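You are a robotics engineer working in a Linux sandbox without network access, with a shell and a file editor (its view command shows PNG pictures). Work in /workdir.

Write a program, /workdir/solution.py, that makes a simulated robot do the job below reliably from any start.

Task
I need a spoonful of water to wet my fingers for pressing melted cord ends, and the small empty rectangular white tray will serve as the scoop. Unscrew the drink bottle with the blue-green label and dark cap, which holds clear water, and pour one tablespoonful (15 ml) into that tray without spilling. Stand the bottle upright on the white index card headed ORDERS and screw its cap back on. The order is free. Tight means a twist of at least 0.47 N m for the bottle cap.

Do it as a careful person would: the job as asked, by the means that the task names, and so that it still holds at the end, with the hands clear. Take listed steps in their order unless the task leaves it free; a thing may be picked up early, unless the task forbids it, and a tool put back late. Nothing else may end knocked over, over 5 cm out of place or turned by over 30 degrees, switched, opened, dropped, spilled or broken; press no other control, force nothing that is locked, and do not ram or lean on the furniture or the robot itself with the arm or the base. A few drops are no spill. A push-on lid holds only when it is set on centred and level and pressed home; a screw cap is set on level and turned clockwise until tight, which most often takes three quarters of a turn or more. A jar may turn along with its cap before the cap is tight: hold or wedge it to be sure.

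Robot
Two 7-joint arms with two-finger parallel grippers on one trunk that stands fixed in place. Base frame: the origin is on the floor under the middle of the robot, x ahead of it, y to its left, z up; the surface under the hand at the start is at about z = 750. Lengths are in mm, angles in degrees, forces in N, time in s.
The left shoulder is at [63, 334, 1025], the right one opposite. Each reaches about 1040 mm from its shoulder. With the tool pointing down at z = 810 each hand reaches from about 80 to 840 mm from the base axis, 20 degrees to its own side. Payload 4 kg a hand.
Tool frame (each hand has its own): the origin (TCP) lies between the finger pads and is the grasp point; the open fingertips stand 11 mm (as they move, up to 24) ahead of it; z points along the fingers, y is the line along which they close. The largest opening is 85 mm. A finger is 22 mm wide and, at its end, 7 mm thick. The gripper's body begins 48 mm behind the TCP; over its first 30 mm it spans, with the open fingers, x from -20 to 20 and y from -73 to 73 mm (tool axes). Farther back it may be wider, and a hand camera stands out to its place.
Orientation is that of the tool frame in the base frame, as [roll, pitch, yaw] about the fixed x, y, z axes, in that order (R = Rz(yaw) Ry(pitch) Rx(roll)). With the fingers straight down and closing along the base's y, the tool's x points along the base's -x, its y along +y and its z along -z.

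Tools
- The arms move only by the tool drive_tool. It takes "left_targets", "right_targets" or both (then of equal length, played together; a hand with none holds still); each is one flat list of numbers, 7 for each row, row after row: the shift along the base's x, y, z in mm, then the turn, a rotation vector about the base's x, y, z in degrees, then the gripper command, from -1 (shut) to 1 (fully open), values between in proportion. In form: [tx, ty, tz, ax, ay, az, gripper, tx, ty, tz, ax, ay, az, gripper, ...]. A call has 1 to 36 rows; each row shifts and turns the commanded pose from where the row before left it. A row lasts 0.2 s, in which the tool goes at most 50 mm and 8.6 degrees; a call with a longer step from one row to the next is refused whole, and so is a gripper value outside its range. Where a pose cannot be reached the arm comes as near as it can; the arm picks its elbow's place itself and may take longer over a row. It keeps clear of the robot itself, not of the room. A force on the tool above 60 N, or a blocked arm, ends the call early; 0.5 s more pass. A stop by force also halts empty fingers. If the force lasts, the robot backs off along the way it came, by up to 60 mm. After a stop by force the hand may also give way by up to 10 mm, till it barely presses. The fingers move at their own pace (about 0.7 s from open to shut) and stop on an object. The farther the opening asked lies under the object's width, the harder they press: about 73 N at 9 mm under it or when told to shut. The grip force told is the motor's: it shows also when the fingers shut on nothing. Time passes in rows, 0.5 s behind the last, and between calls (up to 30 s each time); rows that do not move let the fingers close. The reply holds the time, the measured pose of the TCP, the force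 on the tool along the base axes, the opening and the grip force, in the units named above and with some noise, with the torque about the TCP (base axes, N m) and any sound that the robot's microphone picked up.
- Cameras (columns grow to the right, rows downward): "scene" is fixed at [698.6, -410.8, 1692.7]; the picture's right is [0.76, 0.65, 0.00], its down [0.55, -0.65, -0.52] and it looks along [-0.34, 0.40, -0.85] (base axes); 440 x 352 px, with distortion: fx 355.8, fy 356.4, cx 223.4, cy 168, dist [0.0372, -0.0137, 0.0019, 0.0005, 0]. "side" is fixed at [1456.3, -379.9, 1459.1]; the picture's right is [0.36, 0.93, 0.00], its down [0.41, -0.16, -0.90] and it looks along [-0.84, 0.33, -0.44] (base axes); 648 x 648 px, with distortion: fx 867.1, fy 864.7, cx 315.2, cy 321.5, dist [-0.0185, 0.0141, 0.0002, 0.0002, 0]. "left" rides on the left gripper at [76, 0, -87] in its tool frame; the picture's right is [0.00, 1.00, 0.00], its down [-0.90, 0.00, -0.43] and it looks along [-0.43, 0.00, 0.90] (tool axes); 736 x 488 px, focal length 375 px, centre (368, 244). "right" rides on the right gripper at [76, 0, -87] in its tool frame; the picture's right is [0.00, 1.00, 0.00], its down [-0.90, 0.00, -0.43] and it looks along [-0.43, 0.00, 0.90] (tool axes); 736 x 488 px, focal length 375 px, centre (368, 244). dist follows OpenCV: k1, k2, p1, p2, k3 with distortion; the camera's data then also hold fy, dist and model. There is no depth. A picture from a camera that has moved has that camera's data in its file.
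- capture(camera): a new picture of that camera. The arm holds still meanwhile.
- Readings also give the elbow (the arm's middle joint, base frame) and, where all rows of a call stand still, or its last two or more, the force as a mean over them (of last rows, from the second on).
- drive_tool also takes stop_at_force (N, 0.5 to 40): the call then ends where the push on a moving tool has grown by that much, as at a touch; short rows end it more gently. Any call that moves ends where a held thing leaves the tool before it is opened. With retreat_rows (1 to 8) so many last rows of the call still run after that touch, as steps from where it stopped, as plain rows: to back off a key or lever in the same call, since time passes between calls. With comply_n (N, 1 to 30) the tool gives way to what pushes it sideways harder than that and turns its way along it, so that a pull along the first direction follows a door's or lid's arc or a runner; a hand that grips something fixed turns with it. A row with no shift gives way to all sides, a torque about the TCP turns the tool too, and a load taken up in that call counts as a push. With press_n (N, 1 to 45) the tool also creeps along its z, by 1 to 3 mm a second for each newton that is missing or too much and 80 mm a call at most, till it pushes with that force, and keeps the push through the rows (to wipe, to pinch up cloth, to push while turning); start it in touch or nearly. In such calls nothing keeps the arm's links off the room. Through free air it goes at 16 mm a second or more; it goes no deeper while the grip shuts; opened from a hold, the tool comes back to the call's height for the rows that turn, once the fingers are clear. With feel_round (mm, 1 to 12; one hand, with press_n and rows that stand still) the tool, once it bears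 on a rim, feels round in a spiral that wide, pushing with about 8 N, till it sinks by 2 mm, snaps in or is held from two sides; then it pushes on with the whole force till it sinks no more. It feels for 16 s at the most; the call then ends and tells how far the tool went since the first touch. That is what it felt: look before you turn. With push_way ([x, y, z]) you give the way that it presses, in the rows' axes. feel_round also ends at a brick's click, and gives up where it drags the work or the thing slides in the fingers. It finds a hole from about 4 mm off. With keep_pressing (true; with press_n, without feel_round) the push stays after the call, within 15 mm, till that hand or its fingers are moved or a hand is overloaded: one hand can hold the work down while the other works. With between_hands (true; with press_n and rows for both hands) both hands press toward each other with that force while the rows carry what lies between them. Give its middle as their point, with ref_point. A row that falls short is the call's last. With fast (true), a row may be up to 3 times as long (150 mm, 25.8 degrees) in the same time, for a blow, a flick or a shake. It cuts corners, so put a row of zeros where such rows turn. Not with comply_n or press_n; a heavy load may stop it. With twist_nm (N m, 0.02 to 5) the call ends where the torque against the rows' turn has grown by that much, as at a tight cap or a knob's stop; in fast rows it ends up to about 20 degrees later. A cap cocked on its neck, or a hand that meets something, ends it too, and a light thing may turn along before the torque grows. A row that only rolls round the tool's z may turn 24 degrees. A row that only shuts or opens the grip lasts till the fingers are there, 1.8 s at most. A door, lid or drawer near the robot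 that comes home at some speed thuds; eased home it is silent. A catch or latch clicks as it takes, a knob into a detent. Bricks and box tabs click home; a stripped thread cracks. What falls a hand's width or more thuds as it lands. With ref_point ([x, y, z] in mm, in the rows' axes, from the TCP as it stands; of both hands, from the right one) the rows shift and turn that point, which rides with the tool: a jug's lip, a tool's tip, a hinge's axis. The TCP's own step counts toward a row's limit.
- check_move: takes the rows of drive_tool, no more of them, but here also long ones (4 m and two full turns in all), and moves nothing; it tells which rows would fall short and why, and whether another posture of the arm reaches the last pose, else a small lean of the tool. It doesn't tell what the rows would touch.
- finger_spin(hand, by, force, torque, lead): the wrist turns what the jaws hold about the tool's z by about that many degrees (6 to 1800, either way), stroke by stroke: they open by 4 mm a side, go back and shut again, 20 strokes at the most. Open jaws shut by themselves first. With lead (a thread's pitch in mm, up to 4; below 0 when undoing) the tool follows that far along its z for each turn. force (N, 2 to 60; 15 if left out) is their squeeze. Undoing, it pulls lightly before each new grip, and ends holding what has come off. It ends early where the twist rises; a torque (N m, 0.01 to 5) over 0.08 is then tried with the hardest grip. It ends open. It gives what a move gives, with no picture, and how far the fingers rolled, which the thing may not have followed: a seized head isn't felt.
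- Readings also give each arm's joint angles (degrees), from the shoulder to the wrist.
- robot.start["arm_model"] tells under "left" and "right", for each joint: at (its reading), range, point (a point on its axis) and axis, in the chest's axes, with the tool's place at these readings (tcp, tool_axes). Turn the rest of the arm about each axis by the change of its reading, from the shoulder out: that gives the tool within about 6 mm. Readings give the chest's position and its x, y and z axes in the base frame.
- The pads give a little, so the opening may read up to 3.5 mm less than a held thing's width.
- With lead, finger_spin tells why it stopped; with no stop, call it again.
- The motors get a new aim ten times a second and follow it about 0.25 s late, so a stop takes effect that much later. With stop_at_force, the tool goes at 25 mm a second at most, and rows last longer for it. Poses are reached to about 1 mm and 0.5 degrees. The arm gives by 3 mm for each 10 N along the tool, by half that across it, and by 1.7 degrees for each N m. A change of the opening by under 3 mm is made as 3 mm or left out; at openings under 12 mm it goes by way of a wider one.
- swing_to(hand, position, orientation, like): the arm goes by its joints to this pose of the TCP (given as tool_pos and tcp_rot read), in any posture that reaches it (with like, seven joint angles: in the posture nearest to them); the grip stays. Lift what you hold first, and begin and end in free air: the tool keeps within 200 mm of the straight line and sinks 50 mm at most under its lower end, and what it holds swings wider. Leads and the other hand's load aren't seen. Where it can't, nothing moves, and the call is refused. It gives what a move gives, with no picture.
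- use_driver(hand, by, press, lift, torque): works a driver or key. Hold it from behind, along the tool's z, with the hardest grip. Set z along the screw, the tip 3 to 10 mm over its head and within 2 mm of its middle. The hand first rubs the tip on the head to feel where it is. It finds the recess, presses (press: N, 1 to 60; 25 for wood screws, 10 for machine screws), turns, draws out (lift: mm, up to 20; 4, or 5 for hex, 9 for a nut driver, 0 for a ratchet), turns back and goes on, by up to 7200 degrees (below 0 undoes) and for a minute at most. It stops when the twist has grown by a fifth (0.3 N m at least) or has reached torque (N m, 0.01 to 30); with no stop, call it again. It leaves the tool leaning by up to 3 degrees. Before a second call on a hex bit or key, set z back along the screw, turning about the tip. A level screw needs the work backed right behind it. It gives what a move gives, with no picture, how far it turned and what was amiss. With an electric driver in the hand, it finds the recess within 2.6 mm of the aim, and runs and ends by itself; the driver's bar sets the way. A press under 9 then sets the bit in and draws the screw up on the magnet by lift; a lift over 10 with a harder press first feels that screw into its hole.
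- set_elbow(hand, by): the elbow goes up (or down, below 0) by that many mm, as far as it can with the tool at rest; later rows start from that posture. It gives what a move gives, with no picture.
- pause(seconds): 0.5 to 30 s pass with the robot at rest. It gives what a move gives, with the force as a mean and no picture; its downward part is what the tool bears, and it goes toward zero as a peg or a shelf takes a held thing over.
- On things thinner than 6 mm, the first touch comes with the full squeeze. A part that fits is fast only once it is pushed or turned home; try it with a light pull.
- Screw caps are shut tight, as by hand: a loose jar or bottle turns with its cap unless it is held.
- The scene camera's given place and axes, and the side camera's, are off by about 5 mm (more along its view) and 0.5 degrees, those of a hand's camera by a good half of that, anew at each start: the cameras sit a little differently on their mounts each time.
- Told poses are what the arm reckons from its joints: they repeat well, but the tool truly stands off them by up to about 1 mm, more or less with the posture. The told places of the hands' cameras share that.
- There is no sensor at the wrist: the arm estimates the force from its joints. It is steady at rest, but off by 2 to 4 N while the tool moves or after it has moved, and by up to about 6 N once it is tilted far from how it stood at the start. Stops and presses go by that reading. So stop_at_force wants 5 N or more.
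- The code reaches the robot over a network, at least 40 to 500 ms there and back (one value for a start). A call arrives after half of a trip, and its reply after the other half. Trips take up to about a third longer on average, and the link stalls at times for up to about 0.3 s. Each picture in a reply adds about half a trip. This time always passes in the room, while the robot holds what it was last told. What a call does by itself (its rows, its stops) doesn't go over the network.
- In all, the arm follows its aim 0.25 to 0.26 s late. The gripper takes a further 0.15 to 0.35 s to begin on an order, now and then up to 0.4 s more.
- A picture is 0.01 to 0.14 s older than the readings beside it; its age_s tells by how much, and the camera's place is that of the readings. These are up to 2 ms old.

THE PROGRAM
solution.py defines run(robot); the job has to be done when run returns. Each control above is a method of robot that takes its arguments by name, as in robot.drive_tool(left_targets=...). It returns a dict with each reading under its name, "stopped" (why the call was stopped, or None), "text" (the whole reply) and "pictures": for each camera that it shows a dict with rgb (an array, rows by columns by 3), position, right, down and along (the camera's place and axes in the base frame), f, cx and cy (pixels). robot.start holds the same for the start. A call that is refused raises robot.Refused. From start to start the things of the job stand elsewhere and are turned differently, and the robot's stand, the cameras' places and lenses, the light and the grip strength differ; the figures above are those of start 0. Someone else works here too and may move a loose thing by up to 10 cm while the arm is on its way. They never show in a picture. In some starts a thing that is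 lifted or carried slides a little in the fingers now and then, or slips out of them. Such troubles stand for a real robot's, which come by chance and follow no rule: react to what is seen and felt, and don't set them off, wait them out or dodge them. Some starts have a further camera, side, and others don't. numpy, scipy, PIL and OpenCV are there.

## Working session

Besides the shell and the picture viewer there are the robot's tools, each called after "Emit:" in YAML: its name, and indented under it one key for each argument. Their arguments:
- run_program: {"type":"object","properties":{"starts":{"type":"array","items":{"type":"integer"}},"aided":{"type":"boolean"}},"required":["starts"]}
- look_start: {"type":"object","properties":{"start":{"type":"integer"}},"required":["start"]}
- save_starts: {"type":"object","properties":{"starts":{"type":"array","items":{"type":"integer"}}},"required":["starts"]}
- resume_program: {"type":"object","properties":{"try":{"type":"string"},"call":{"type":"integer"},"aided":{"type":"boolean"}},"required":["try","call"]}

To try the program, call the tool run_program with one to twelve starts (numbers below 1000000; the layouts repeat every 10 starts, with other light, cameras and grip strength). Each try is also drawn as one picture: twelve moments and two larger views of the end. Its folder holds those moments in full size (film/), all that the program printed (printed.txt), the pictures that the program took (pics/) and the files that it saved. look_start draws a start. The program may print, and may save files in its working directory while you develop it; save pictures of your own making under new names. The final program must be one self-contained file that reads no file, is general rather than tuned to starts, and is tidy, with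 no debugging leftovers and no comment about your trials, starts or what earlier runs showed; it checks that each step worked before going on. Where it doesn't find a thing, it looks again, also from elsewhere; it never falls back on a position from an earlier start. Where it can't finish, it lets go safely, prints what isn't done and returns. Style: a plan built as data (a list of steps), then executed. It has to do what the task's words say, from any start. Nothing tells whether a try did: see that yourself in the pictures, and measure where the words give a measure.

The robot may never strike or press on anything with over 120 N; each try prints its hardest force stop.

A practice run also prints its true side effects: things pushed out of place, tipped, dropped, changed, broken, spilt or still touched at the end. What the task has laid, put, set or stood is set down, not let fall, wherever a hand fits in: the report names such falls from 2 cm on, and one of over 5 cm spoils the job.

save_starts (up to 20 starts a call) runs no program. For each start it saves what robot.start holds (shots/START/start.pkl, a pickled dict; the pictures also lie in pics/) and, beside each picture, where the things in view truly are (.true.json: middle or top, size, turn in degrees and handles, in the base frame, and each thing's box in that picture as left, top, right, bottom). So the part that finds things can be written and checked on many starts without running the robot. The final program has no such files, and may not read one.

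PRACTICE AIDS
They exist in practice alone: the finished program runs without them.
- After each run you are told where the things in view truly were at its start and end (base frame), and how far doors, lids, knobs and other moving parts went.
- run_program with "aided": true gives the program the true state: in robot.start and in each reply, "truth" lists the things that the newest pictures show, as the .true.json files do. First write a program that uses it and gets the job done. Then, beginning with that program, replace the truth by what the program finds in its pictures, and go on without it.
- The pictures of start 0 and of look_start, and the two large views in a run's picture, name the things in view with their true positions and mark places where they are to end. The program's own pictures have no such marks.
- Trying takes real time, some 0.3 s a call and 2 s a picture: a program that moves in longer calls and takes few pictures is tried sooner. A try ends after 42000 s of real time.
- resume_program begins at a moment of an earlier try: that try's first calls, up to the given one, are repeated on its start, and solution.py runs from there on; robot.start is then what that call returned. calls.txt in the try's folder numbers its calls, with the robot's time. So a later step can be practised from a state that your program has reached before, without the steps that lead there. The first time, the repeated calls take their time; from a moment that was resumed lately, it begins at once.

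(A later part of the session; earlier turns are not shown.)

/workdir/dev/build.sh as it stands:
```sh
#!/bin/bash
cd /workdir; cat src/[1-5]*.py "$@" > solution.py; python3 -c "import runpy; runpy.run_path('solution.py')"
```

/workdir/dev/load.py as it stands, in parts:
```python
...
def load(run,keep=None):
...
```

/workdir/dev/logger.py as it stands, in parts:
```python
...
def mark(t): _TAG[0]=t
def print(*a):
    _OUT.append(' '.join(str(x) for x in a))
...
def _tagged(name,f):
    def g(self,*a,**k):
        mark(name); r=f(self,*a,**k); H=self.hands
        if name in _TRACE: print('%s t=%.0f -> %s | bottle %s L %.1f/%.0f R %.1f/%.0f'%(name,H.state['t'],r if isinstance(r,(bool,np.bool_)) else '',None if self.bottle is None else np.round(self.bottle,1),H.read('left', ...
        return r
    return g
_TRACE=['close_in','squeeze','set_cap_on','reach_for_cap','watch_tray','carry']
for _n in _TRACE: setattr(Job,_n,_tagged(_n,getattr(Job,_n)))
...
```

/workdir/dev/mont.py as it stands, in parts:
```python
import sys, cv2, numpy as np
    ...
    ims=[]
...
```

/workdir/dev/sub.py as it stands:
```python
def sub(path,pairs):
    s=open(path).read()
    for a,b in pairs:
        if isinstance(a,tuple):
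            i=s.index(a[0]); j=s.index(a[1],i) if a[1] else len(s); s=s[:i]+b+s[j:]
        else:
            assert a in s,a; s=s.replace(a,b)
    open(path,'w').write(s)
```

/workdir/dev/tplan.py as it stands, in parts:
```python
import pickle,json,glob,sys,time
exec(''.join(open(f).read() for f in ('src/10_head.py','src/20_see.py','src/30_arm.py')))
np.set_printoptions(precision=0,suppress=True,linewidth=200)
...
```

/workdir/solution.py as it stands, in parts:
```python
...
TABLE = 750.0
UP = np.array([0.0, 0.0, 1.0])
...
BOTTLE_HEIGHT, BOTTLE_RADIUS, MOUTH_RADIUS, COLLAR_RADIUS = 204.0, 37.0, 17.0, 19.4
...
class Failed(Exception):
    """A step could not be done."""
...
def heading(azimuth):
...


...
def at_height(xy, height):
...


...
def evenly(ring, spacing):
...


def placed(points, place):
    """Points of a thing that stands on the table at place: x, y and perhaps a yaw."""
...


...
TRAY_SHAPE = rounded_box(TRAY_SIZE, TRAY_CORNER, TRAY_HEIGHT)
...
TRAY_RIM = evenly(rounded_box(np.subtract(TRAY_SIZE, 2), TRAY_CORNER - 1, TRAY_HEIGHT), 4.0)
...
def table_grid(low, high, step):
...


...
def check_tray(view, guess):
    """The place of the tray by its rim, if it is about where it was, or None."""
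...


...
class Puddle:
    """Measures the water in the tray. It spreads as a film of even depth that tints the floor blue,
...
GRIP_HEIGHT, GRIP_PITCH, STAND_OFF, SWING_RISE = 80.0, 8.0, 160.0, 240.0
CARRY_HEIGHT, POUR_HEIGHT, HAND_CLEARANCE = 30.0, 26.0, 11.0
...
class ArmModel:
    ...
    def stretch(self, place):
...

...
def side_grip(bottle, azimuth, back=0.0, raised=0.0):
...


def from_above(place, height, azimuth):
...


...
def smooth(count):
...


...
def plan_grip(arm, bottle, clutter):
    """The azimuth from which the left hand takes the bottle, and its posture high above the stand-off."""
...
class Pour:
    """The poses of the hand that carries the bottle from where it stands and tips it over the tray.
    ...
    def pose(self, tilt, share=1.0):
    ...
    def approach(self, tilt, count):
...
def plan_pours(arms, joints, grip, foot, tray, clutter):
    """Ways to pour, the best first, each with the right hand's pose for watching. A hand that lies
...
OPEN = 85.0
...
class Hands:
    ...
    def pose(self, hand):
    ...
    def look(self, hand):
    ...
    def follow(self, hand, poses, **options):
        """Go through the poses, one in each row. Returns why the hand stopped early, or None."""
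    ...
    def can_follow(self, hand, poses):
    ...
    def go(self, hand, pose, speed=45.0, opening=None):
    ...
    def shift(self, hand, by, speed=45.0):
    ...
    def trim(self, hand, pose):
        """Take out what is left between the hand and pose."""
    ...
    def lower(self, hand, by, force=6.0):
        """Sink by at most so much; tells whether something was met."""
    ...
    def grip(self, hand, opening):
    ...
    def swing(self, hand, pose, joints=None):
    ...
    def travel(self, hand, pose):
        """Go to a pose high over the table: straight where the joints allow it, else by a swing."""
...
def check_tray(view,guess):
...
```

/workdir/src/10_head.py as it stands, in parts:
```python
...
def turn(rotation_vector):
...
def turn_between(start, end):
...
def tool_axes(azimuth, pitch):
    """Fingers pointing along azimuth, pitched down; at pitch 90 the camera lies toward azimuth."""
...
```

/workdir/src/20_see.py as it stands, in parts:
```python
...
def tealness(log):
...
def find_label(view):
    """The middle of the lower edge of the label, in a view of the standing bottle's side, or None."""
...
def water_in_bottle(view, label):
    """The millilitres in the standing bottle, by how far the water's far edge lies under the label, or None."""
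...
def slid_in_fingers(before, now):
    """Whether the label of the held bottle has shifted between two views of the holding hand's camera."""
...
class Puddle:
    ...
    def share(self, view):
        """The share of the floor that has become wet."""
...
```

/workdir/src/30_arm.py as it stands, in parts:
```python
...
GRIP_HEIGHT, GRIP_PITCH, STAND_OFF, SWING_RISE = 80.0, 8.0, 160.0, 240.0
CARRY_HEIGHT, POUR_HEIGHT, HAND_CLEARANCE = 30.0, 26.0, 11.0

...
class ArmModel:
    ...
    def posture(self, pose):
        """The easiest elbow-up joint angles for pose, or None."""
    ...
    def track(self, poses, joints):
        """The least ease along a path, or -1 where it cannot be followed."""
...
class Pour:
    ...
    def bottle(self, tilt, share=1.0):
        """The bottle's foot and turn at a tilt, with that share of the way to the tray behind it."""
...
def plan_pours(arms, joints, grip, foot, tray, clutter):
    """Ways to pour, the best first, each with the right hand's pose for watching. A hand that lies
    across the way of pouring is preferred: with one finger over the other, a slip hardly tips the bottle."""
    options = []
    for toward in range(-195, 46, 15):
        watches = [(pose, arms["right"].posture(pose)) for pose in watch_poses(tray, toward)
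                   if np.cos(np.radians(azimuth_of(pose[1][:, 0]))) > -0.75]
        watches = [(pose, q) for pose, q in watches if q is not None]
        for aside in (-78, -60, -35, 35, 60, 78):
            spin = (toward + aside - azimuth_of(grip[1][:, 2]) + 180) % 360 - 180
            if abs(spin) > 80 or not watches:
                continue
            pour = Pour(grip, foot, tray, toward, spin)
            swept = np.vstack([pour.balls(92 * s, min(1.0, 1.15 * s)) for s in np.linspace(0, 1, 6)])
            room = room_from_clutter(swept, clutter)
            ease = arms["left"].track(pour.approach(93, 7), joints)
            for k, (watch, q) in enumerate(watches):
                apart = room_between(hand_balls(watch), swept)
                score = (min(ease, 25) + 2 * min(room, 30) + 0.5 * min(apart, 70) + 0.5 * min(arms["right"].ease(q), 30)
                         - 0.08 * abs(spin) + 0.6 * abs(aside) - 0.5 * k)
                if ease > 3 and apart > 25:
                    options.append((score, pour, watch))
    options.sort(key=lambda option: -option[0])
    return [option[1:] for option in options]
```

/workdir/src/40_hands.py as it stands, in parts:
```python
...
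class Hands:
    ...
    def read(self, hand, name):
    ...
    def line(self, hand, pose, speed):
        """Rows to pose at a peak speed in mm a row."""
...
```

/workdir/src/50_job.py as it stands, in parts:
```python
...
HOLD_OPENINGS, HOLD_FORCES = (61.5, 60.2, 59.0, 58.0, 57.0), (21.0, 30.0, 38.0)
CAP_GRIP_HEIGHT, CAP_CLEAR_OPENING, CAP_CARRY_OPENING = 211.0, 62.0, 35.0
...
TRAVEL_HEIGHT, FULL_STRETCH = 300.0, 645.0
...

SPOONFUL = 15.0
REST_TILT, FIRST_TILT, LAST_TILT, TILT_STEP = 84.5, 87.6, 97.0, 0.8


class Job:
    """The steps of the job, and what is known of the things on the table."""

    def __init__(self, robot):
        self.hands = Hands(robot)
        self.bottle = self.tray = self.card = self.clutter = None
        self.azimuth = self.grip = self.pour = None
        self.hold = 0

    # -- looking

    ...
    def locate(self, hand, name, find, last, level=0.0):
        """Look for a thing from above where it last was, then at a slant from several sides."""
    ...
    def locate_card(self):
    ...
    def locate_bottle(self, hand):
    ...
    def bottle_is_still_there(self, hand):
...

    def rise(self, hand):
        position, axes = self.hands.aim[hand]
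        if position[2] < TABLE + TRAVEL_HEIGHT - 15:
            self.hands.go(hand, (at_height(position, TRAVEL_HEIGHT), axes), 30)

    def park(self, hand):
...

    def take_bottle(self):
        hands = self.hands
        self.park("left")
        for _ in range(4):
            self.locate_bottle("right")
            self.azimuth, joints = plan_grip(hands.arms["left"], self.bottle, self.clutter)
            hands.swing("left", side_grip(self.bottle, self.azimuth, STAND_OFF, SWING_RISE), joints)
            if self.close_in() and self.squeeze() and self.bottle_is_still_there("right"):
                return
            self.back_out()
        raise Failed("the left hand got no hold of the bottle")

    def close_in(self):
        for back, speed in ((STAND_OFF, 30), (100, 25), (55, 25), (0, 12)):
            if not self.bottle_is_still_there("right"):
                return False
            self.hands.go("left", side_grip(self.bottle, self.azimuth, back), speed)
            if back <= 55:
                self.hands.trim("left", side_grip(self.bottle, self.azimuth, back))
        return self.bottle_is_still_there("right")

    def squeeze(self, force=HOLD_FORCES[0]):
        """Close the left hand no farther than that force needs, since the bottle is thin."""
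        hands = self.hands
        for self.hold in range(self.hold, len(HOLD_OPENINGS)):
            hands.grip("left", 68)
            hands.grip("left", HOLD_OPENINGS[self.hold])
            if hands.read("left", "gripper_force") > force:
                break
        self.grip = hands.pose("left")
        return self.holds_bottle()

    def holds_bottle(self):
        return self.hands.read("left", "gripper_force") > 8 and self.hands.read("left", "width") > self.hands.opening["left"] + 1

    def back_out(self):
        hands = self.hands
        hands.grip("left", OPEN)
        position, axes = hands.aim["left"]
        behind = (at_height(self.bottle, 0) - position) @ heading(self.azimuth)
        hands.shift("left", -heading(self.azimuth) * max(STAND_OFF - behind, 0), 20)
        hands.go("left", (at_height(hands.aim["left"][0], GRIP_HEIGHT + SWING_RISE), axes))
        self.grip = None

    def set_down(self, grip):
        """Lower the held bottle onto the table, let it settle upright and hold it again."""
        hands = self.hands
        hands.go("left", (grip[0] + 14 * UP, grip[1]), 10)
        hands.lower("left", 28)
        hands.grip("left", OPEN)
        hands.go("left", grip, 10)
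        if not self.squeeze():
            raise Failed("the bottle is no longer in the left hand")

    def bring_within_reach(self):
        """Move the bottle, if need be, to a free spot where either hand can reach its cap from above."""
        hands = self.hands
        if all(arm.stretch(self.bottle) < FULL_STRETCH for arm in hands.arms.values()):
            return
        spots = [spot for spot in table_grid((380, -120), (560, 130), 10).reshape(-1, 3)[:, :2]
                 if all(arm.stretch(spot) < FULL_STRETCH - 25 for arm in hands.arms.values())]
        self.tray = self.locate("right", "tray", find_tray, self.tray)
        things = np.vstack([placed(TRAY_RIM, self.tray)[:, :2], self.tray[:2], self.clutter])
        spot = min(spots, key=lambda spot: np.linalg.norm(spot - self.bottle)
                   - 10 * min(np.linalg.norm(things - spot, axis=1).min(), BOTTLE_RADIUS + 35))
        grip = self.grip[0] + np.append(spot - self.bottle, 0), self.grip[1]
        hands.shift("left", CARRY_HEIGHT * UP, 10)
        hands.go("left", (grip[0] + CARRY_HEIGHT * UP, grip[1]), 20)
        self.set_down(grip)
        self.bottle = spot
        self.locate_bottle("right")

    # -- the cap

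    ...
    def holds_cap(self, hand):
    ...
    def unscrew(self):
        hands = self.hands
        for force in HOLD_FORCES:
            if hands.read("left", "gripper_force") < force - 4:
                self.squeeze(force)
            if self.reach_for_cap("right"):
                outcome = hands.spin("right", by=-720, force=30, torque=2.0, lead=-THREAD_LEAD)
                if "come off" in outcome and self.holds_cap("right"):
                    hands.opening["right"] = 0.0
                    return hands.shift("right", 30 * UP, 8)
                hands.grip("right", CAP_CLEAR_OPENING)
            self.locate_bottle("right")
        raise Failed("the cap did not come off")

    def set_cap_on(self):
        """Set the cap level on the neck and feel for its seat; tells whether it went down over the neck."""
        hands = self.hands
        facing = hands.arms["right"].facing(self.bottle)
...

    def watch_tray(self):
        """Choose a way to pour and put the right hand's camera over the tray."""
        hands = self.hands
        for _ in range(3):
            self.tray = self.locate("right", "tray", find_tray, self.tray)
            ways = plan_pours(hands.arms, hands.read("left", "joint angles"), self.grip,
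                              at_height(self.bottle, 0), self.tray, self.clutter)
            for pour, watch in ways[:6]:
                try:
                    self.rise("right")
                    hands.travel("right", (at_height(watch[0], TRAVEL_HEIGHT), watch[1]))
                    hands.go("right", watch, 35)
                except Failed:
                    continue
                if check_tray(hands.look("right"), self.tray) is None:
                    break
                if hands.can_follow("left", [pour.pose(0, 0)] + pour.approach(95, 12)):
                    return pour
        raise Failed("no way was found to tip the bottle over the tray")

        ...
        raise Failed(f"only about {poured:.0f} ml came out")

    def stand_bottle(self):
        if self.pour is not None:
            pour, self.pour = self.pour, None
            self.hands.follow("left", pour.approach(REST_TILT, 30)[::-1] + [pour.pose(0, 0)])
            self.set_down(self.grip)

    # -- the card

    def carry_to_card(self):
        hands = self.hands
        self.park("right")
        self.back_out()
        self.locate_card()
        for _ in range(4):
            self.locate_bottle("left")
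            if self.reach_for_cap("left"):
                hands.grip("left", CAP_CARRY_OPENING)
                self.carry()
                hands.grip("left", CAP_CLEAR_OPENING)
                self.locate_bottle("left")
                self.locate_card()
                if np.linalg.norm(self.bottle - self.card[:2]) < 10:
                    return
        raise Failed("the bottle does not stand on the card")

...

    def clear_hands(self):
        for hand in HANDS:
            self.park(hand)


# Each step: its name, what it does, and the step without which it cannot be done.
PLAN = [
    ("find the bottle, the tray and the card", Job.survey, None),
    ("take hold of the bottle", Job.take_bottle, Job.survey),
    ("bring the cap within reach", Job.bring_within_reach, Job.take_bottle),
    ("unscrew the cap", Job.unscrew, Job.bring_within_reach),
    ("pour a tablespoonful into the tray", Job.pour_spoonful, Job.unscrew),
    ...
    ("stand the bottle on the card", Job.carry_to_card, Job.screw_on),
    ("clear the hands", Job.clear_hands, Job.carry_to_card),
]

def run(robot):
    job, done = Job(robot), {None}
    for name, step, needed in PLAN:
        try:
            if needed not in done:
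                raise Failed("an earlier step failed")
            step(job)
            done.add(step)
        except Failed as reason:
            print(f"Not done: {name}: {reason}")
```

```bash
cd /workdir && cat > src/45_flow.py <<'EOF'
# ---------------------------------------------------------------- dosing

SPOONFUL, SHORT_BY = 15.0, 1.4
REST_TILT = 84.5
WET_SHARES = np.linspace(0, 1, 51)
PUDDLE_ML = 11.4 * WET_SHARES + 7.2 * WET_SHARES ** 3


class Flow:
    """Reckons what the sips have given. A sip's yield grows steeply with its tilt past an onset.
    The water in the bottle tells the onset roughly; each measurement narrows the belief in it."""

    STEEPNESS, DEGREES_PER_ML = 0.65, 0.035

    def __init__(self, in_bottle):
        offsets = np.arange(-5, 5, 0.02)
        self.onsets = 90.55 - 0.05 * (in_bottle - 170) + offsets
        self.belief = self.belief_by_gauge = (1 + (offsets / 0.6) ** 2) ** -2
        self.totals = np.zeros(len(offsets))
        self.gauged = self.seen = 0.0

    @property
    def poured(self):
        return max(self.totals[np.argmax(self.belief)], self.seen)

    def tilt_for(self, amount, k):
        return self.onsets[k] + self.DEGREES_PER_ML * self.totals[k] + self.STEEPNESS * np.log(amount)

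    def next_tilt(self):
        """The tilt of the next sip, or None when it is time to gauge the bottle. Whatever the puddle
        seems to show, the sips may not give much more than the gauge alone leads one to expect."""
        best, expected = np.argmax(self.belief), np.argmax(self.belief_by_gauge)
        missing = SPOONFUL - 0.3 - self.poured
        slack = 1.25 if self.seen > self.gauged + 1 else 0.8
        allowed = self.gauged + slack * (SPOONFUL - self.gauged) - self.totals[expected]
        if min(missing, allowed) < 0.8:
            return None
        amount = min(missing, max(0.6 * missing, 2.5), 1.5 + self.totals[best], 4.0)
        return min(self.tilt_for(amount, best), self.tilt_for(allowed, expected))

    def agreement(self, amount, doubt):
        return (1 + ((self.totals - amount) / (2 * doubt)) ** 2) ** -2.5

    def sipped(self, tilt):
        self.totals += np.minimum(np.exp((tilt - self.tilt_for(1.0, slice(None))) / self.STEEPNESS), 40)

    def saw(self, share):
        """Take in the share of the tray's floor that has got wet since the last gauging."""
        share += np.interp(self.gauged, PUDDLE_ML, WET_SHARES)
        self.seen = max(self.seen, np.interp(share, WET_SHARES, PUDDLE_ML))
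        self.belief = self.belief * self.agreement(self.seen, 0.4 + 0.06 * self.seen)

    def gauge(self, amount, steady):
        """Take in how much is missing from the bottle. It tells of the onset only if the grip was steady."""
        if steady:
            self.belief_by_gauge = ndimage.gaussian_filter1d(self.belief_by_gauge * self.agreement(amount, 0.6), 8)
        self.belief = self.belief_by_gauge
        self.gauged = self.seen = self.totals[:] = max(amount, 0.0)


EOF
cat > tmp/sim.py <<'EOF'
exec(open('src/10_head.py').read()); exec(open('src/45_flow.py').read())
rng=np.random.default_rng(0)
def one(off=0.25,gain=1,bias=0):
    on=90.55+bias+rng.normal(0,off); f=Flow(170+rng.normal(0,1)); V=0; film=np.exp(rng.normal(0,0.07)); n=0; lb=rng.normal(0,0.7)
    for r in range(6):
        o=on+rng.normal(0,0.1); s0=np.interp(V/film,PUDDLE_ML,WET_SHARES)
        while (t:=f.next_tilt()) is not None:
            f.sipped(t); n+=1; V+=min(np.exp((t-o-0.035*V)/0.65+rng.normal(0,0.15)),20)
            f.saw(gain*max(0,np.interp(V/film*np.exp(rng.normal(0,0.08)),PUDDLE_ML,WET_SHARES)-s0+abs(rng.normal(0,0.02))))
        f.gauge(V+lb+rng.normal(0,0.4),True)
        if f.gauged>SPOONFUL-SHORT_BY: break
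    return V,r+1,n
for k in ((0.25,1),(0.8,1),(0.25,0),(0.25,0.5),(0.25,1.5),(0.25,1,1.5),(0.25,1,-1.5)):
    R=np.array([one(*k) for _ in range(1000)]); print(k,np.percentile(R[:,0],[0.5,5,50,95,99.5]).round(1),np.bincount(R[:,1].astype(int))[1:],R[:,2].mean().round(1))
EOF
python3 tmp/sim.py
python3 - <<'EOF'
import sys; sys.path.insert(0,'dev')
from sub import sub
sub('src/30_arm.py',[("(-78, -60, -35, 35, 60, 78)","(-66, -50, -35, 35, 50, 66)"),("30.0, 26.0, 11.0","30.0, 24.0, 11.0")])
EOF
python3 dev/tplan.py
```

```text
(0.25, 1) [12.5 13.2 14.7 16.5 17.5] [535 407  58] 5.6
(0.8, 1) [12.5 13.3 14.9 17.2 20. ] [383 473 130  14] 5.5
(0.25, 0) [12.4 13.2 15.1 21.1 28.6] [371 453 172   4] 4.2
(0.25, 0.5) [13.2 14.2 18.7 28.6 35.1] [841 152   7] 4.7
(0.25, 1.5) [12.2 13.  14.5 16.4 17.6] [  0 213 674 110   3] 6.3
(0.25, 1, 1.5) [12.2 12.9 14.8 17.5 20.1] [  0 563 382  55] 8.1
(0.25, 1, -1.5) [13.  13.9 16.3 20.  20. ] [833 162   5] 1.8
0 az -80 toward -135 spin 11 aside 66 h 28 ease 33 room 31 apart 90 watch 135 [ 433. -350.  888.] q [ 59.  60.  20. 107.  -6. -49.  76.] wrist [365.  15. 940.] 188 1.1
1 az -80 toward -45 spin -31 aside -66 h 28 ease 32 room 31 apart 90 watch 45 [ 398. -218.  888.] q [  18.   60.  -10.  105.  130.  -68. -113.] wrist [466. 147. 940.] 162 1.3
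2 az -80 toward -30 spin -16 aside -66 h 28 ease 30 room 31 apart 88 watch 40 [ 480. -205.  888.] q [   8.   60.  -15.  105.  125.  -63. -115.] wrist [484. 192. 940.] 191 1.3
3 az -90 toward -30 spin -6 aside -66 h 28 ease 29 room 31 apart 90 watch 60 [ 386. -353.  888.] q [  22.   67.  -37.  107.  107.  -34. -113.] wrist [356.  18. 940.] 135 1.6
4 az -80 toward -150 spin -4 aside 66 h 28 ease 38 room 31 apart 90 watch 120 [ 424. -309.  888.] q [ 40.  60.   9.  99.  23. -49.  77.] wrist [454.  62. 940.] 189 1.2
5 az -90 toward -30 spin -6 aside -66 h 28 ease 36 room 31 apart 90 watch 60 [ 559. -387.  888.] q [  34.   68.   -5.   74.  111.  -70. -135.] wrist [529. -16. 940.] 190 1.1
6 az -80 toward -195 spin -49 aside 66 h 28 ease 30 room 31 apart 90 watch -105 [173.  40. 888.] q [-21.  76. -54. 114. 116. -16.  73.] wrist [442. 231. 940.] 90 1.2
7 az -80 toward -180 spin -34 aside 66 h 28 ease 33 room 31 apart 90 watch -90 [258.  52. 888.] q [-31.  76. -54. 111. 111. -16.  75.] wrist [469. 306. 940.] 123 1.2
8 az -80 toward -45 spin -31 aside -66 h 28 ease 38 room 31 apart 90 watch 45 [ 399. -301.  888.] q [  30.   61.   -5.   97.  121.  -72. -117.] wrist [467.  64. 940.] 184 1.2
9 az -80 toward -30 spin -16 aside -66 h 28 ease 28 room 31 apart 88 watch 40 [ 531. -233.  888.] q [  11.   63.  -12.   93.  125.  -69. -123.] wrist [535. 164. 940.] 201 1.3
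```

```bash
cd /workdir && cp src/50_job.py tmp/50_job_old.py && python3 - <<'EOF'
import sys; sys.path.insert(0,'dev')
from sub import sub
sub('src/50_job.py',[
(("\nSPOONFUL = 15.0","\n\nclass Job"),"MOST_ROUNDS, MOST_SIPS = 7, 10\n"),
("""        self.azimuth = self.grip = self.pour = None
        self.hold = 0
""","""        self.azimuth = self.grip = self.water = self.way = self.pour = None
        self.hold, self.cap_is_off = 0, False
"""),
(("    def take_bottle(self):","    def squeeze("),'''    def take_bottle(self):
        hands = self.hands
        self.park("left")
        for _ in range(4):
            self.locate_bottle("right")
            self.azimuth, joints = plan_grip(hands.arms["left"], self.bottle, self.clutter)
            hands.swing("left", side_grip(self.bottle, self.azimuth, STAND_OFF, SWING_RISE), joints)
            if self.bottle_is_still_there("right") and self.close_in() and self.bottle_is_still_there("right"):
                return
            self.leave_bottle()
        raise Failed("the left hand got no hold of the bottle")

    def close_in(self):
        """Take the bottle from the side, guided by the left camera, which also gauges the water
        from two distances. Tells whether the bottle stayed in its place and is held."""
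        hands, way, water = self.hands, heading(self.azimuth), []
        self.grip = side_grip(self.bottle, self.azimuth)
        for back in (STAND_OFF, 100, 55):
            hands.go("left", side_grip(self.bottle, self.azimuth, back), 25)
            view = hands.look("left")
            label = find_label(view)
            if label is None:
                return False
            ahead = (label[:2] - self.bottle) @ way[:2]
            last, self.bottle = self.bottle, label[:2] - np.clip(ahead, -8, 8) * way[:2]
            if np.linalg.norm(self.bottle - last) > 15:
                return False
            water.append(water_in_bottle(view, label))
        self.water = np.array(water[:2], float)
        hands.go("left", side_grip(self.bottle, self.azimuth, back), 12)
        hands.go("left", side_grip(self.bottle, self.azimuth), 12)
        hands.trim("left", side_grip(self.bottle, self.azimuth))
        return self.squeeze()

'''),
(("    def back_out(self):","    def bring_within_reach"),'''    def back_out(self):
        hands = self.hands
        hands.grip("left", OPEN)
        behind = (at_height(self.bottle, 0) - hands.aim["left"][0]) @ heading(self.azimuth)
        hands.shift("left", -heading(self.azimuth) * max(STAND_OFF - behind, 0), 20)
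        self.grip = None

    def leave_bottle(self):
        self.back_out()
        position, axes = self.hands.aim["left"]
        self.hands.go("left", (at_height(position, GRIP_HEIGHT + SWING_RISE), axes))

    def set_down(self):
        """Lower the held bottle onto the table and let it settle upright."""
        hands = self.hands
        hands.go("left", (self.grip[0] + 14 * UP, self.grip[1]), 10)
        hands.lower("left", 28)
        hands.grip("left", OPEN)

    def take_anew(self):
        for _ in range(4):
            self.back_out()
            if self.close_in():
                return
        raise Failed("the left hand did not get hold of the bottle again")

'''),
("placed(TRAY_RIM, self.tray)","placed(evenly(TRAY_SHAPE, 5), self.tray)"),
("""        grip = self.grip[0] + np.append(spot - self.bottle, 0), self.grip[1]
        hands.shift("left", CARRY_HEIGHT * UP, 10)
        hands.go("left", (grip[0] + CARRY_HEIGHT * UP, grip[1]), 20)
        self.set_down(grip)
        self.bottle = spot
        self.locate_bottle("right")
""","""        hands.shift("left", CARRY_HEIGHT * UP, 10)
        hands.shift("left", np.append(spot - self.bottle, 0), 20)
        self.bottle, self.grip = spot, side_grip(spot, self.azimuth)
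        self.set_down()
        self.take_anew()
        self.locate_bottle("right")
"""),
("""                    hands.opening["right"] = 0.0
""","""                    hands.opening["right"], self.cap_is_off = 0.0, True
"""),
("""        hands.grip("right", CAP_CLEAR_OPENING)
        for force in HOLD_FORCES:
            if hands.read("left", "gripper_force") < force - 4:
                self.squeeze(force)
            self.locate_bottle("right")
""","""        hands.grip("right", CAP_CLEAR_OPENING)
        self.cap_is_off = False
        for force in HOLD_FORCES:
            if hands.read("left", "gripper_force") < force - 4:
                self.squeeze(force)
            self.locate_bottle("right")
"""),
(("    def watch_tray(self):","    # -- the card"),'''    def can_pour(self, pour):
        return self.hands.can_follow("left", [pour.pose(0, 0)] + pour.approach(95, 12))

    def watch_tray(self):
        """Choose a way to pour, with the right hand's camera over the tray. The last way is kept if it still serves."""
        hands, foot = self.hands, at_height(self.bottle, 0)
        if self.way is not None and check_tray(hands.look("right"), self.tray) is not None:
            pour = Pour(self.grip, foot, self.tray, *self.way)
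            if self.can_pour(pour):
                return pour
        for _ in range(3):
            self.tray = self.locate("right", "tray", find_tray, self.tray)
            ways = plan_pours(hands.arms, hands.read("left", "joint angles"), self.grip, foot, self.tray, self.clutter)
            for pour, watch in ways[:6]:
                try:
                    self.rise("right")
                    hands.travel("right", (at_height(watch[0], TRAVEL_HEIGHT), watch[1]))
                    hands.go("right", watch, 35)
                except Failed:
                    continue
                if check_tray(hands.look("right"), self.tray) is None:
                    break
                if self.can_pour(pour):
                    self.way = pour.toward, pour.spin
                    return pour
        raise Failed("no way was found to tip the bottle over the tray")

    def tip(self, poses):
        stopped = self.hands.follow("left", poses)
        if stopped:
            raise Failed(f"the left hand did not get the bottle over the tray: {stopped}")
        if not self.holds_bottle():
            raise Failed("the bottle has slipped out of the left hand")

    def sip(self, peak):
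        """Tip the bottle to peak for a moment, and back to where nothing flows."""
        shares = np.concatenate([smooth(7), [1, 1], 1 - smooth(6), [0, 0]])
        self.tip([self.pour.pose(REST_TILT + (peak - REST_TILT) * s) for s in shares])

    def pour_round(self, flow):
        """Bring the bottle over the tray and pour the sips that flow asks for. Tells whether the
        bottle stayed fast in the fingers and the tray in its place; if not, the round ends at once."""
        hands = self.hands
        self.pour = self.watch_tray()
        as_gripped = hands.look("left")
        hands.go("left", self.pour.pose(0, 0), 10)
        self.tip(self.pour.approach(REST_TILT, 35) + [self.pour.pose(REST_TILT)])
        puddle = None
        for _ in range(MOST_SIPS):
            if slid_in_fingers(as_gripped, hands.look("left")):
                return False
            view = hands.look("right")
            tray = check_tray(view, self.tray)
            if tray is None:
                return False
            if puddle is None:
                puddle = Puddle(tray, view)
            else:
                flow.saw(puddle.share(view))
            peak = flow.next_tilt()
            if peak is None:
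                break
            self.sip(peak)
            flow.sipped(peak)
        return True

    def stand_bottle(self):
        if self.pour is not None:
            pour, self.pour = self.pour, None
            self.hands.follow("left", pour.approach(REST_TILT, 30)[::-1] + [pour.pose(0, 0)])
            self.set_down()
            self.take_anew()

    def pour_spoonful(self):
        """Pour in rounds. After each the bottle is stood up, and its water level tells what has come out."""
        at_first = self.water
        flow = Flow(known_mean(at_first, BRIM_FULL))
        for _ in range(MOST_ROUNDS):
            steady = self.pour_round(flow)
            self.stand_bottle()
            flow.gauge(known_mean(at_first - self.water, flow.poured), steady)
            if flow.gauged > SPOONFUL + OVER_BY:
                raise Failed(f"about {flow.gauged:.0f} ml came out")
            if flow.gauged > SPOONFUL - SHORT_BY:
                return
        raise Failed(f"only about {flow.gauged:.0f} ml came out")

'''),
("""        self.park("right")
        self.back_out()
        self.locate_card()""","""        self.park("right")
        self.leave_bottle()
        self.locate_card()"""),
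(("    def clear_hands(self):","# Each step"),'''    # -- letting go

    def clear_right_hand(self):
        """A cap that is still off is laid on a free spot of the table."""
        hands = self.hands
        if self.cap_is_off and self.holds_cap("right"):
            spot = self.free_spot(table_grid((330, -330), (560, -60), 20), np.array([420, -300]), 150, [self.bottle])
            self.rise("right")
            facing = hands.arms["right"].facing(spot)
            hands.travel("right", from_above(spot, TRAVEL_HEIGHT, facing))
            hands.go("right", from_above(spot, 45, facing), 30)
            hands.lower("right", 40)
        if hands.opening["right"] < CAP_CLEAR_OPENING:
            hands.grip("right", CAP_CLEAR_OPENING)
        self.park("right")

    def clear_left_hand(self):
        hands = self.hands
        if self.grip is not None:
            if self.holds_bottle():
                hands.lower("left", hands.pose("left")[0][2] - TABLE - GRIP_HEIGHT + 12)
            self.leave_bottle()
        elif hands.opening["left"] < CAP_CLEAR_OPENING:
            hands.lower("left", hands.pose("left")[0][2] - TABLE - CAP_GRIP_HEIGHT + 12)
            hands.grip("left", CAP_CLEAR_OPENING)
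        self.park("left")


'''),
("""    ("clear the hands", Job.clear_hands, Job.carry_to_card),
""","""    ("clear the right hand", Job.clear_right_hand, None),
    ("clear the left hand", Job.clear_left_hand, None),
"""),
("        except Failed as reason:\n            print(","        except Exception as reason:\n            print("),
(("        spots = [spot for spot in table_grid((380","        hands.shift(\"left\", CARRY_HEIGHT"),'''        spots = [spot for spot in table_grid((380, -120), (560, 130), 10).reshape(-1, 3)
                 if all(arm.stretch(spot) < FULL_STRETCH - 25 for arm in hands.arms.values())]
        self.tray = self.locate("right", "tray", find_tray, self.tray)
        spot = self.free_spot(spots, self.bottle, BOTTLE_RADIUS + 35)
'''),
("    def rise(self, hand):",'''    def free_spot(self, spots, near, room, others=()):
        """Of the spots, the nearest one that has so much room from the tray, the clutter and the others."""
        things = np.vstack([placed(evenly(TRAY_SHAPE, 5), self.tray)[:, :2], self.tray[:2], self.clutter, *others])
        return min(np.reshape(spots, (-1, 3))[:, :2], key=lambda spot: np.linalg.norm(spot - near)
                   - 10 * min(np.linalg.norm(things - spot, axis=1).min(), room))

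    def rise(self, hand):'''),
])
sub('src/45_flow.py',[("SPOONFUL, SHORT_BY = 15.0, 1.4\n","SPOONFUL, SHORT_BY, OVER_BY, BRIM_FULL = 15.0, 1.4, 4.0, 205.0\n"),
("class Flow:",'''def known_mean(values, otherwise):
    known = values[np.isfinite(values)]
    return known.mean() if len(known) else otherwise


class Flow:''')])
EOF
dev/build.sh && wc solution.py
```

```text
 1380  7384 64104 solution.py
```

```bash
cd /workdir && python3 - <<'EOF'
import sys; sys.path.insert(0,'dev')
from sub import sub
sub('src/50_job.py',[
(("        self.grip = side_grip(self.bottle, self.azimuth)\n        for back","    def squeeze("),'''        self.grip = side_grip(self.bottle, self.azimuth)
        for back in (STAND_OFF, 100, 55):
            hands.go("left", side_grip(self.bottle, self.azimuth, back), 25)
            view = hands.look("left")
            label = find_label(view)
            if label is not None:
                ahead = (label[:2] - self.bottle) @ way[:2]
                last, self.bottle = self.bottle, label[:2] - np.clip(ahead, -8, 8) * way[:2]
                if np.linalg.norm(self.bottle - last) > 15:
                    return False
                water[back] = water_in_bottle(view, label)
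        if not water:
            return False
        self.water = np.array([water.get(STAND_OFF), water.get(100)], float)
        for back in (55, 0):
            hands.go("left", side_grip(self.bottle, self.azimuth, back), 12)
            hands.trim("left", side_grip(self.bottle, self.azimuth, back))
        return self.squeeze()

'''),
("heading(self.azimuth), []","heading(self.azimuth), {}"),
(("    def stand_bottle(self):","    def pour_spoonful"),'''    def stand_bottle(self):
        """Take the bottle back along the way it came, stand it up and grip it afresh."""
        hands = self.hands
        if self.pour is not None:
            way_back, self.pour = self.pour.approach(REST_TILT, 30)[::-1] + [self.pour.pose(0, 0)], None
            nearest = np.argmin([np.linalg.norm(turn_between(hands.aim["left"][1], axes)) for _, axes in way_back])
            hands.follow("left", hands.line("left", way_back[nearest], 25) + way_back[nearest + 1:])
            self.set_down()
            self.take_anew()

'''),
])
EOF
cat > tmp/a.py <<'EOF'
exec(open('/workdir/dev/load.py').read())
ims=[]
for s in range(60,70):
    L=load('010_start%d'%s,lambda p:p['cam']=='left' and p['tag'] in('dry','wet','level0'))
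    v=[p for p in L if p['tag']=='level0'][0]['v']; t=tealness(v.log); m=t>0.5
    print(s,'teal pct',np.percentile(t[t>0.3],[25,50,75]).round(2),m.sum(),[find_label(p['v']) is not None for p in L if p['tag']=='level0'])
    if s in(60,63,65): ims+=[p['rgb'][...,::-1] for p in L if p['tag'] in('dry','wet')]
cv2.imwrite('tmp/a.png',cv2.resize(np.vstack([np.hstack(ims[i:i+2]) for i in (0,2,4)]),None,fx=0.75,fy=0.75,interpolation=cv2.INTER_AREA))
EOF
python3 tmp/a.py
```

```text
60 teal pct [0.64 1.61 1.94] 2969 [True, True]
61 teal pct [0.47 1.16 1.79] 1724 [True, True]
62 teal pct [0.83 1.5  1.76] 2823 [True, True]
63 teal pct [1.1  1.67 1.92] 3118 [True, True]
64 teal pct [0.6  1.42 1.96] 1971 [True, True]
65 teal pct [0.57 1.18 1.74] 2554 [True, True]
66 teal pct [1.02 1.49 1.67] 2417 [True, True]
67 teal pct [1.07 1.49 1.88] 2676 [True, True]
68 teal pct [0.55 1.38 1.94] 2972 [True, True]
69 teal pct [0.55 1.42 1.8 ] 2704 [True, True]
```

View /workdir/tmp/a.png

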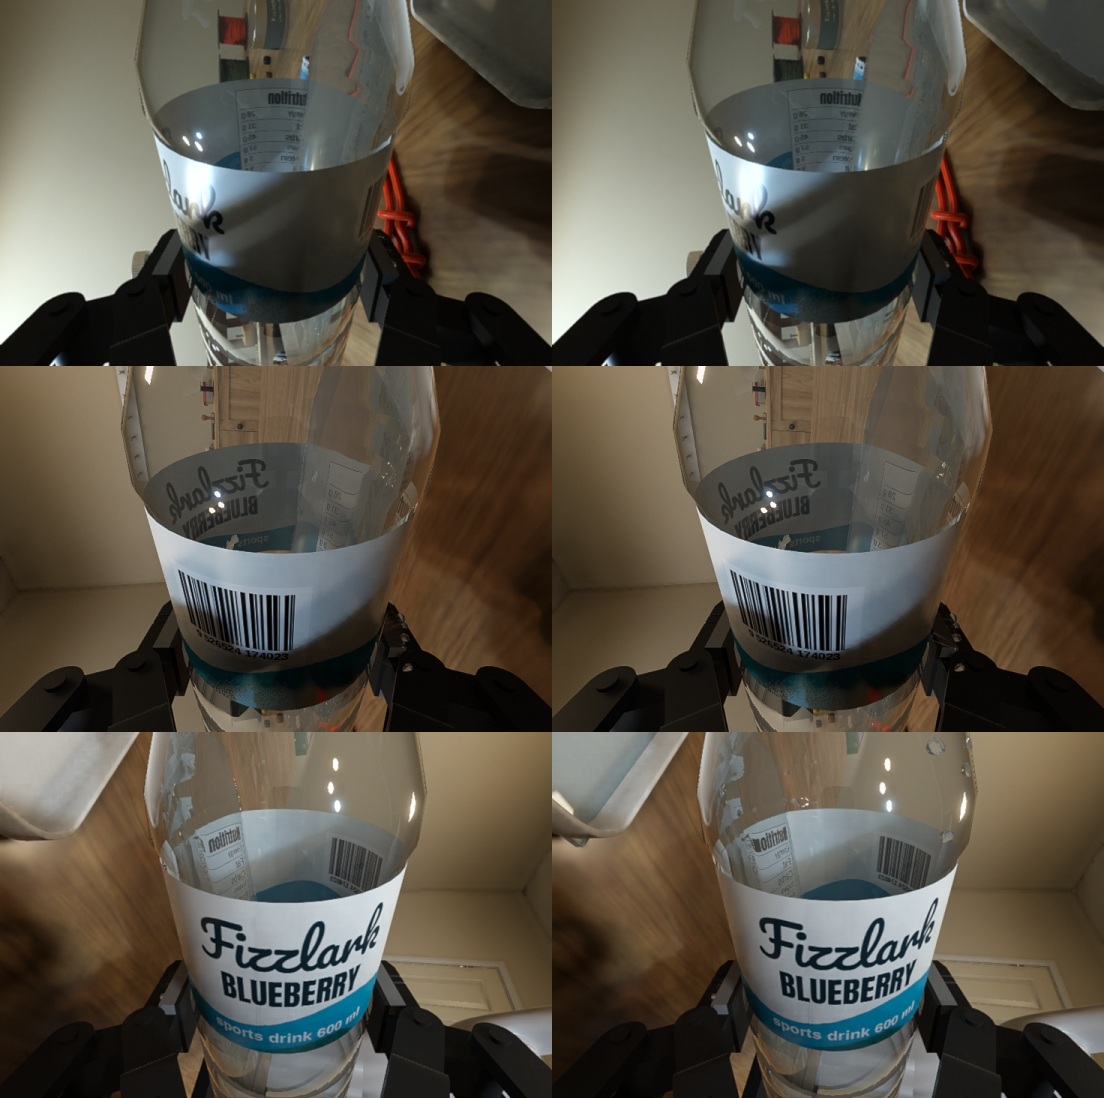

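```bash
cd /workdir && cp dev/cal.py tmp/cal010.py && cat > dev/cal.py <<'EOF'

def _dump(self):
    H=self.hands; mark('final')
    t=self.locate('right','tray',find_tray,self.tray); opts=[]
    for k in range(4):
        az=t[2]+90*k; d=(60 if k%2==0 else 42.5)-1
        for flip in (90,-90):
            P=(at_height(t,30)-d*heading(az),tool_axes(az+flip,90)); q=H.arms['right'].posture(P)
            if q is None: continue
            path=[(P[0]+UP*(25+110*s)+60*s*heading(az)*0,turn(np.cross(UP,heading(az))*105*s)@P[1]) for s in smooth(24)]
            opts.append((H.arms['right'].track(path[::3],q)-0.1*abs(q[6]),P,path,q))
    _,P,path,q=max(opts,key=lambda o:o[0])
    H.opening['right']=30; H.swing('right',(P[0]+UP*200,P[1]),q); H.go('right',P,20); H.grip('right',0); H.shift('right',UP*25,8)
    print('dump',H.follow('right',path+[path[-1]]*12)); mark('dumped'); H.look('right')
PLAN.append(('dump',_dump,Job.unscrew))
EOF
cat > dev/trace.py <<'EOF'

_slid=slid_in_fingers
def slid_in_fingers(before,now):
    def pattern(view):
        grey = view.log.mean(axis=-1)
        return np.clip(cv2.GaussianBlur(grey, (0, 0), 1.5) - cv2.GaussianBlur(grey, (0, 0), 5), -0.1, 0.1)
    old, new, reach, o = pattern(before), pattern(now), 35, []
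    for top in (200, 330):
        fit = cv2.matchTemplate(new[top - reach:top + 115 + reach, 290:450], old[top:top + 115, 300:440], cv2.TM_CCOEFF_NORMED)
        o.append('%d/%.2f'%(np.argmax(fit.max(axis=1)) - reach,fit.max()))
    r=_slid(before,now); print('  slid',r,*o); return r
_saw,_gauge,_sipped=Flow.saw,Flow.gauge,Flow.sipped
def _saw2(self,share): _saw(self,share); print('  saw %.2f seen %.1f poured %.1f'%(share,self.seen,self.poured))
def _gauge2(self,a,st): p=self.poured; _gauge(self,a,st); print('GAUGE %.1f (reckoned %.1f) steady %s onset off %.2f'%(a,p,st,self.onsets[np.argmax(self.belief)]-self.onsets[250]))
def _sipped2(self,t): _sipped(self,t); print('  sip %.2f exp %.1f'%(t,self.totals[np.argmax(self.belief)]))
Flow.saw,Flow.gauge,Flow.sipped=_saw2,_gauge2,_sipped2
_ci=Job.close_in
def _ci2(self): r=_ci(self); print('water',np.round(self.water,1) if self.water is not None else None); return r
Job.close_in=_ci2
EOF
sed -i "s/_TRACE=\['close_in','squeeze','set_cap_on','reach_for_cap','watch_tray','carry'\]/_TRACE=['close_in','squeeze','set_cap_on','reach_for_cap','watch_tray','carry','pour_round']/" dev/logger.py
python3 - <<'EOF'
s=open('/workdir/dev/logger.py').read()
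s=s.replace("mark(name); r=f(self,*a,**k); H=self.hands","up=_TAG[0]; mark(name); r=f(self,*a,**k); H=self.hands; mark(up)")
open('/workdir/dev/logger.py','w').write(s)
EOF
dev/build.sh dev/cal.py dev/trace.py dev/logger.py
```

```text
(no output)
```

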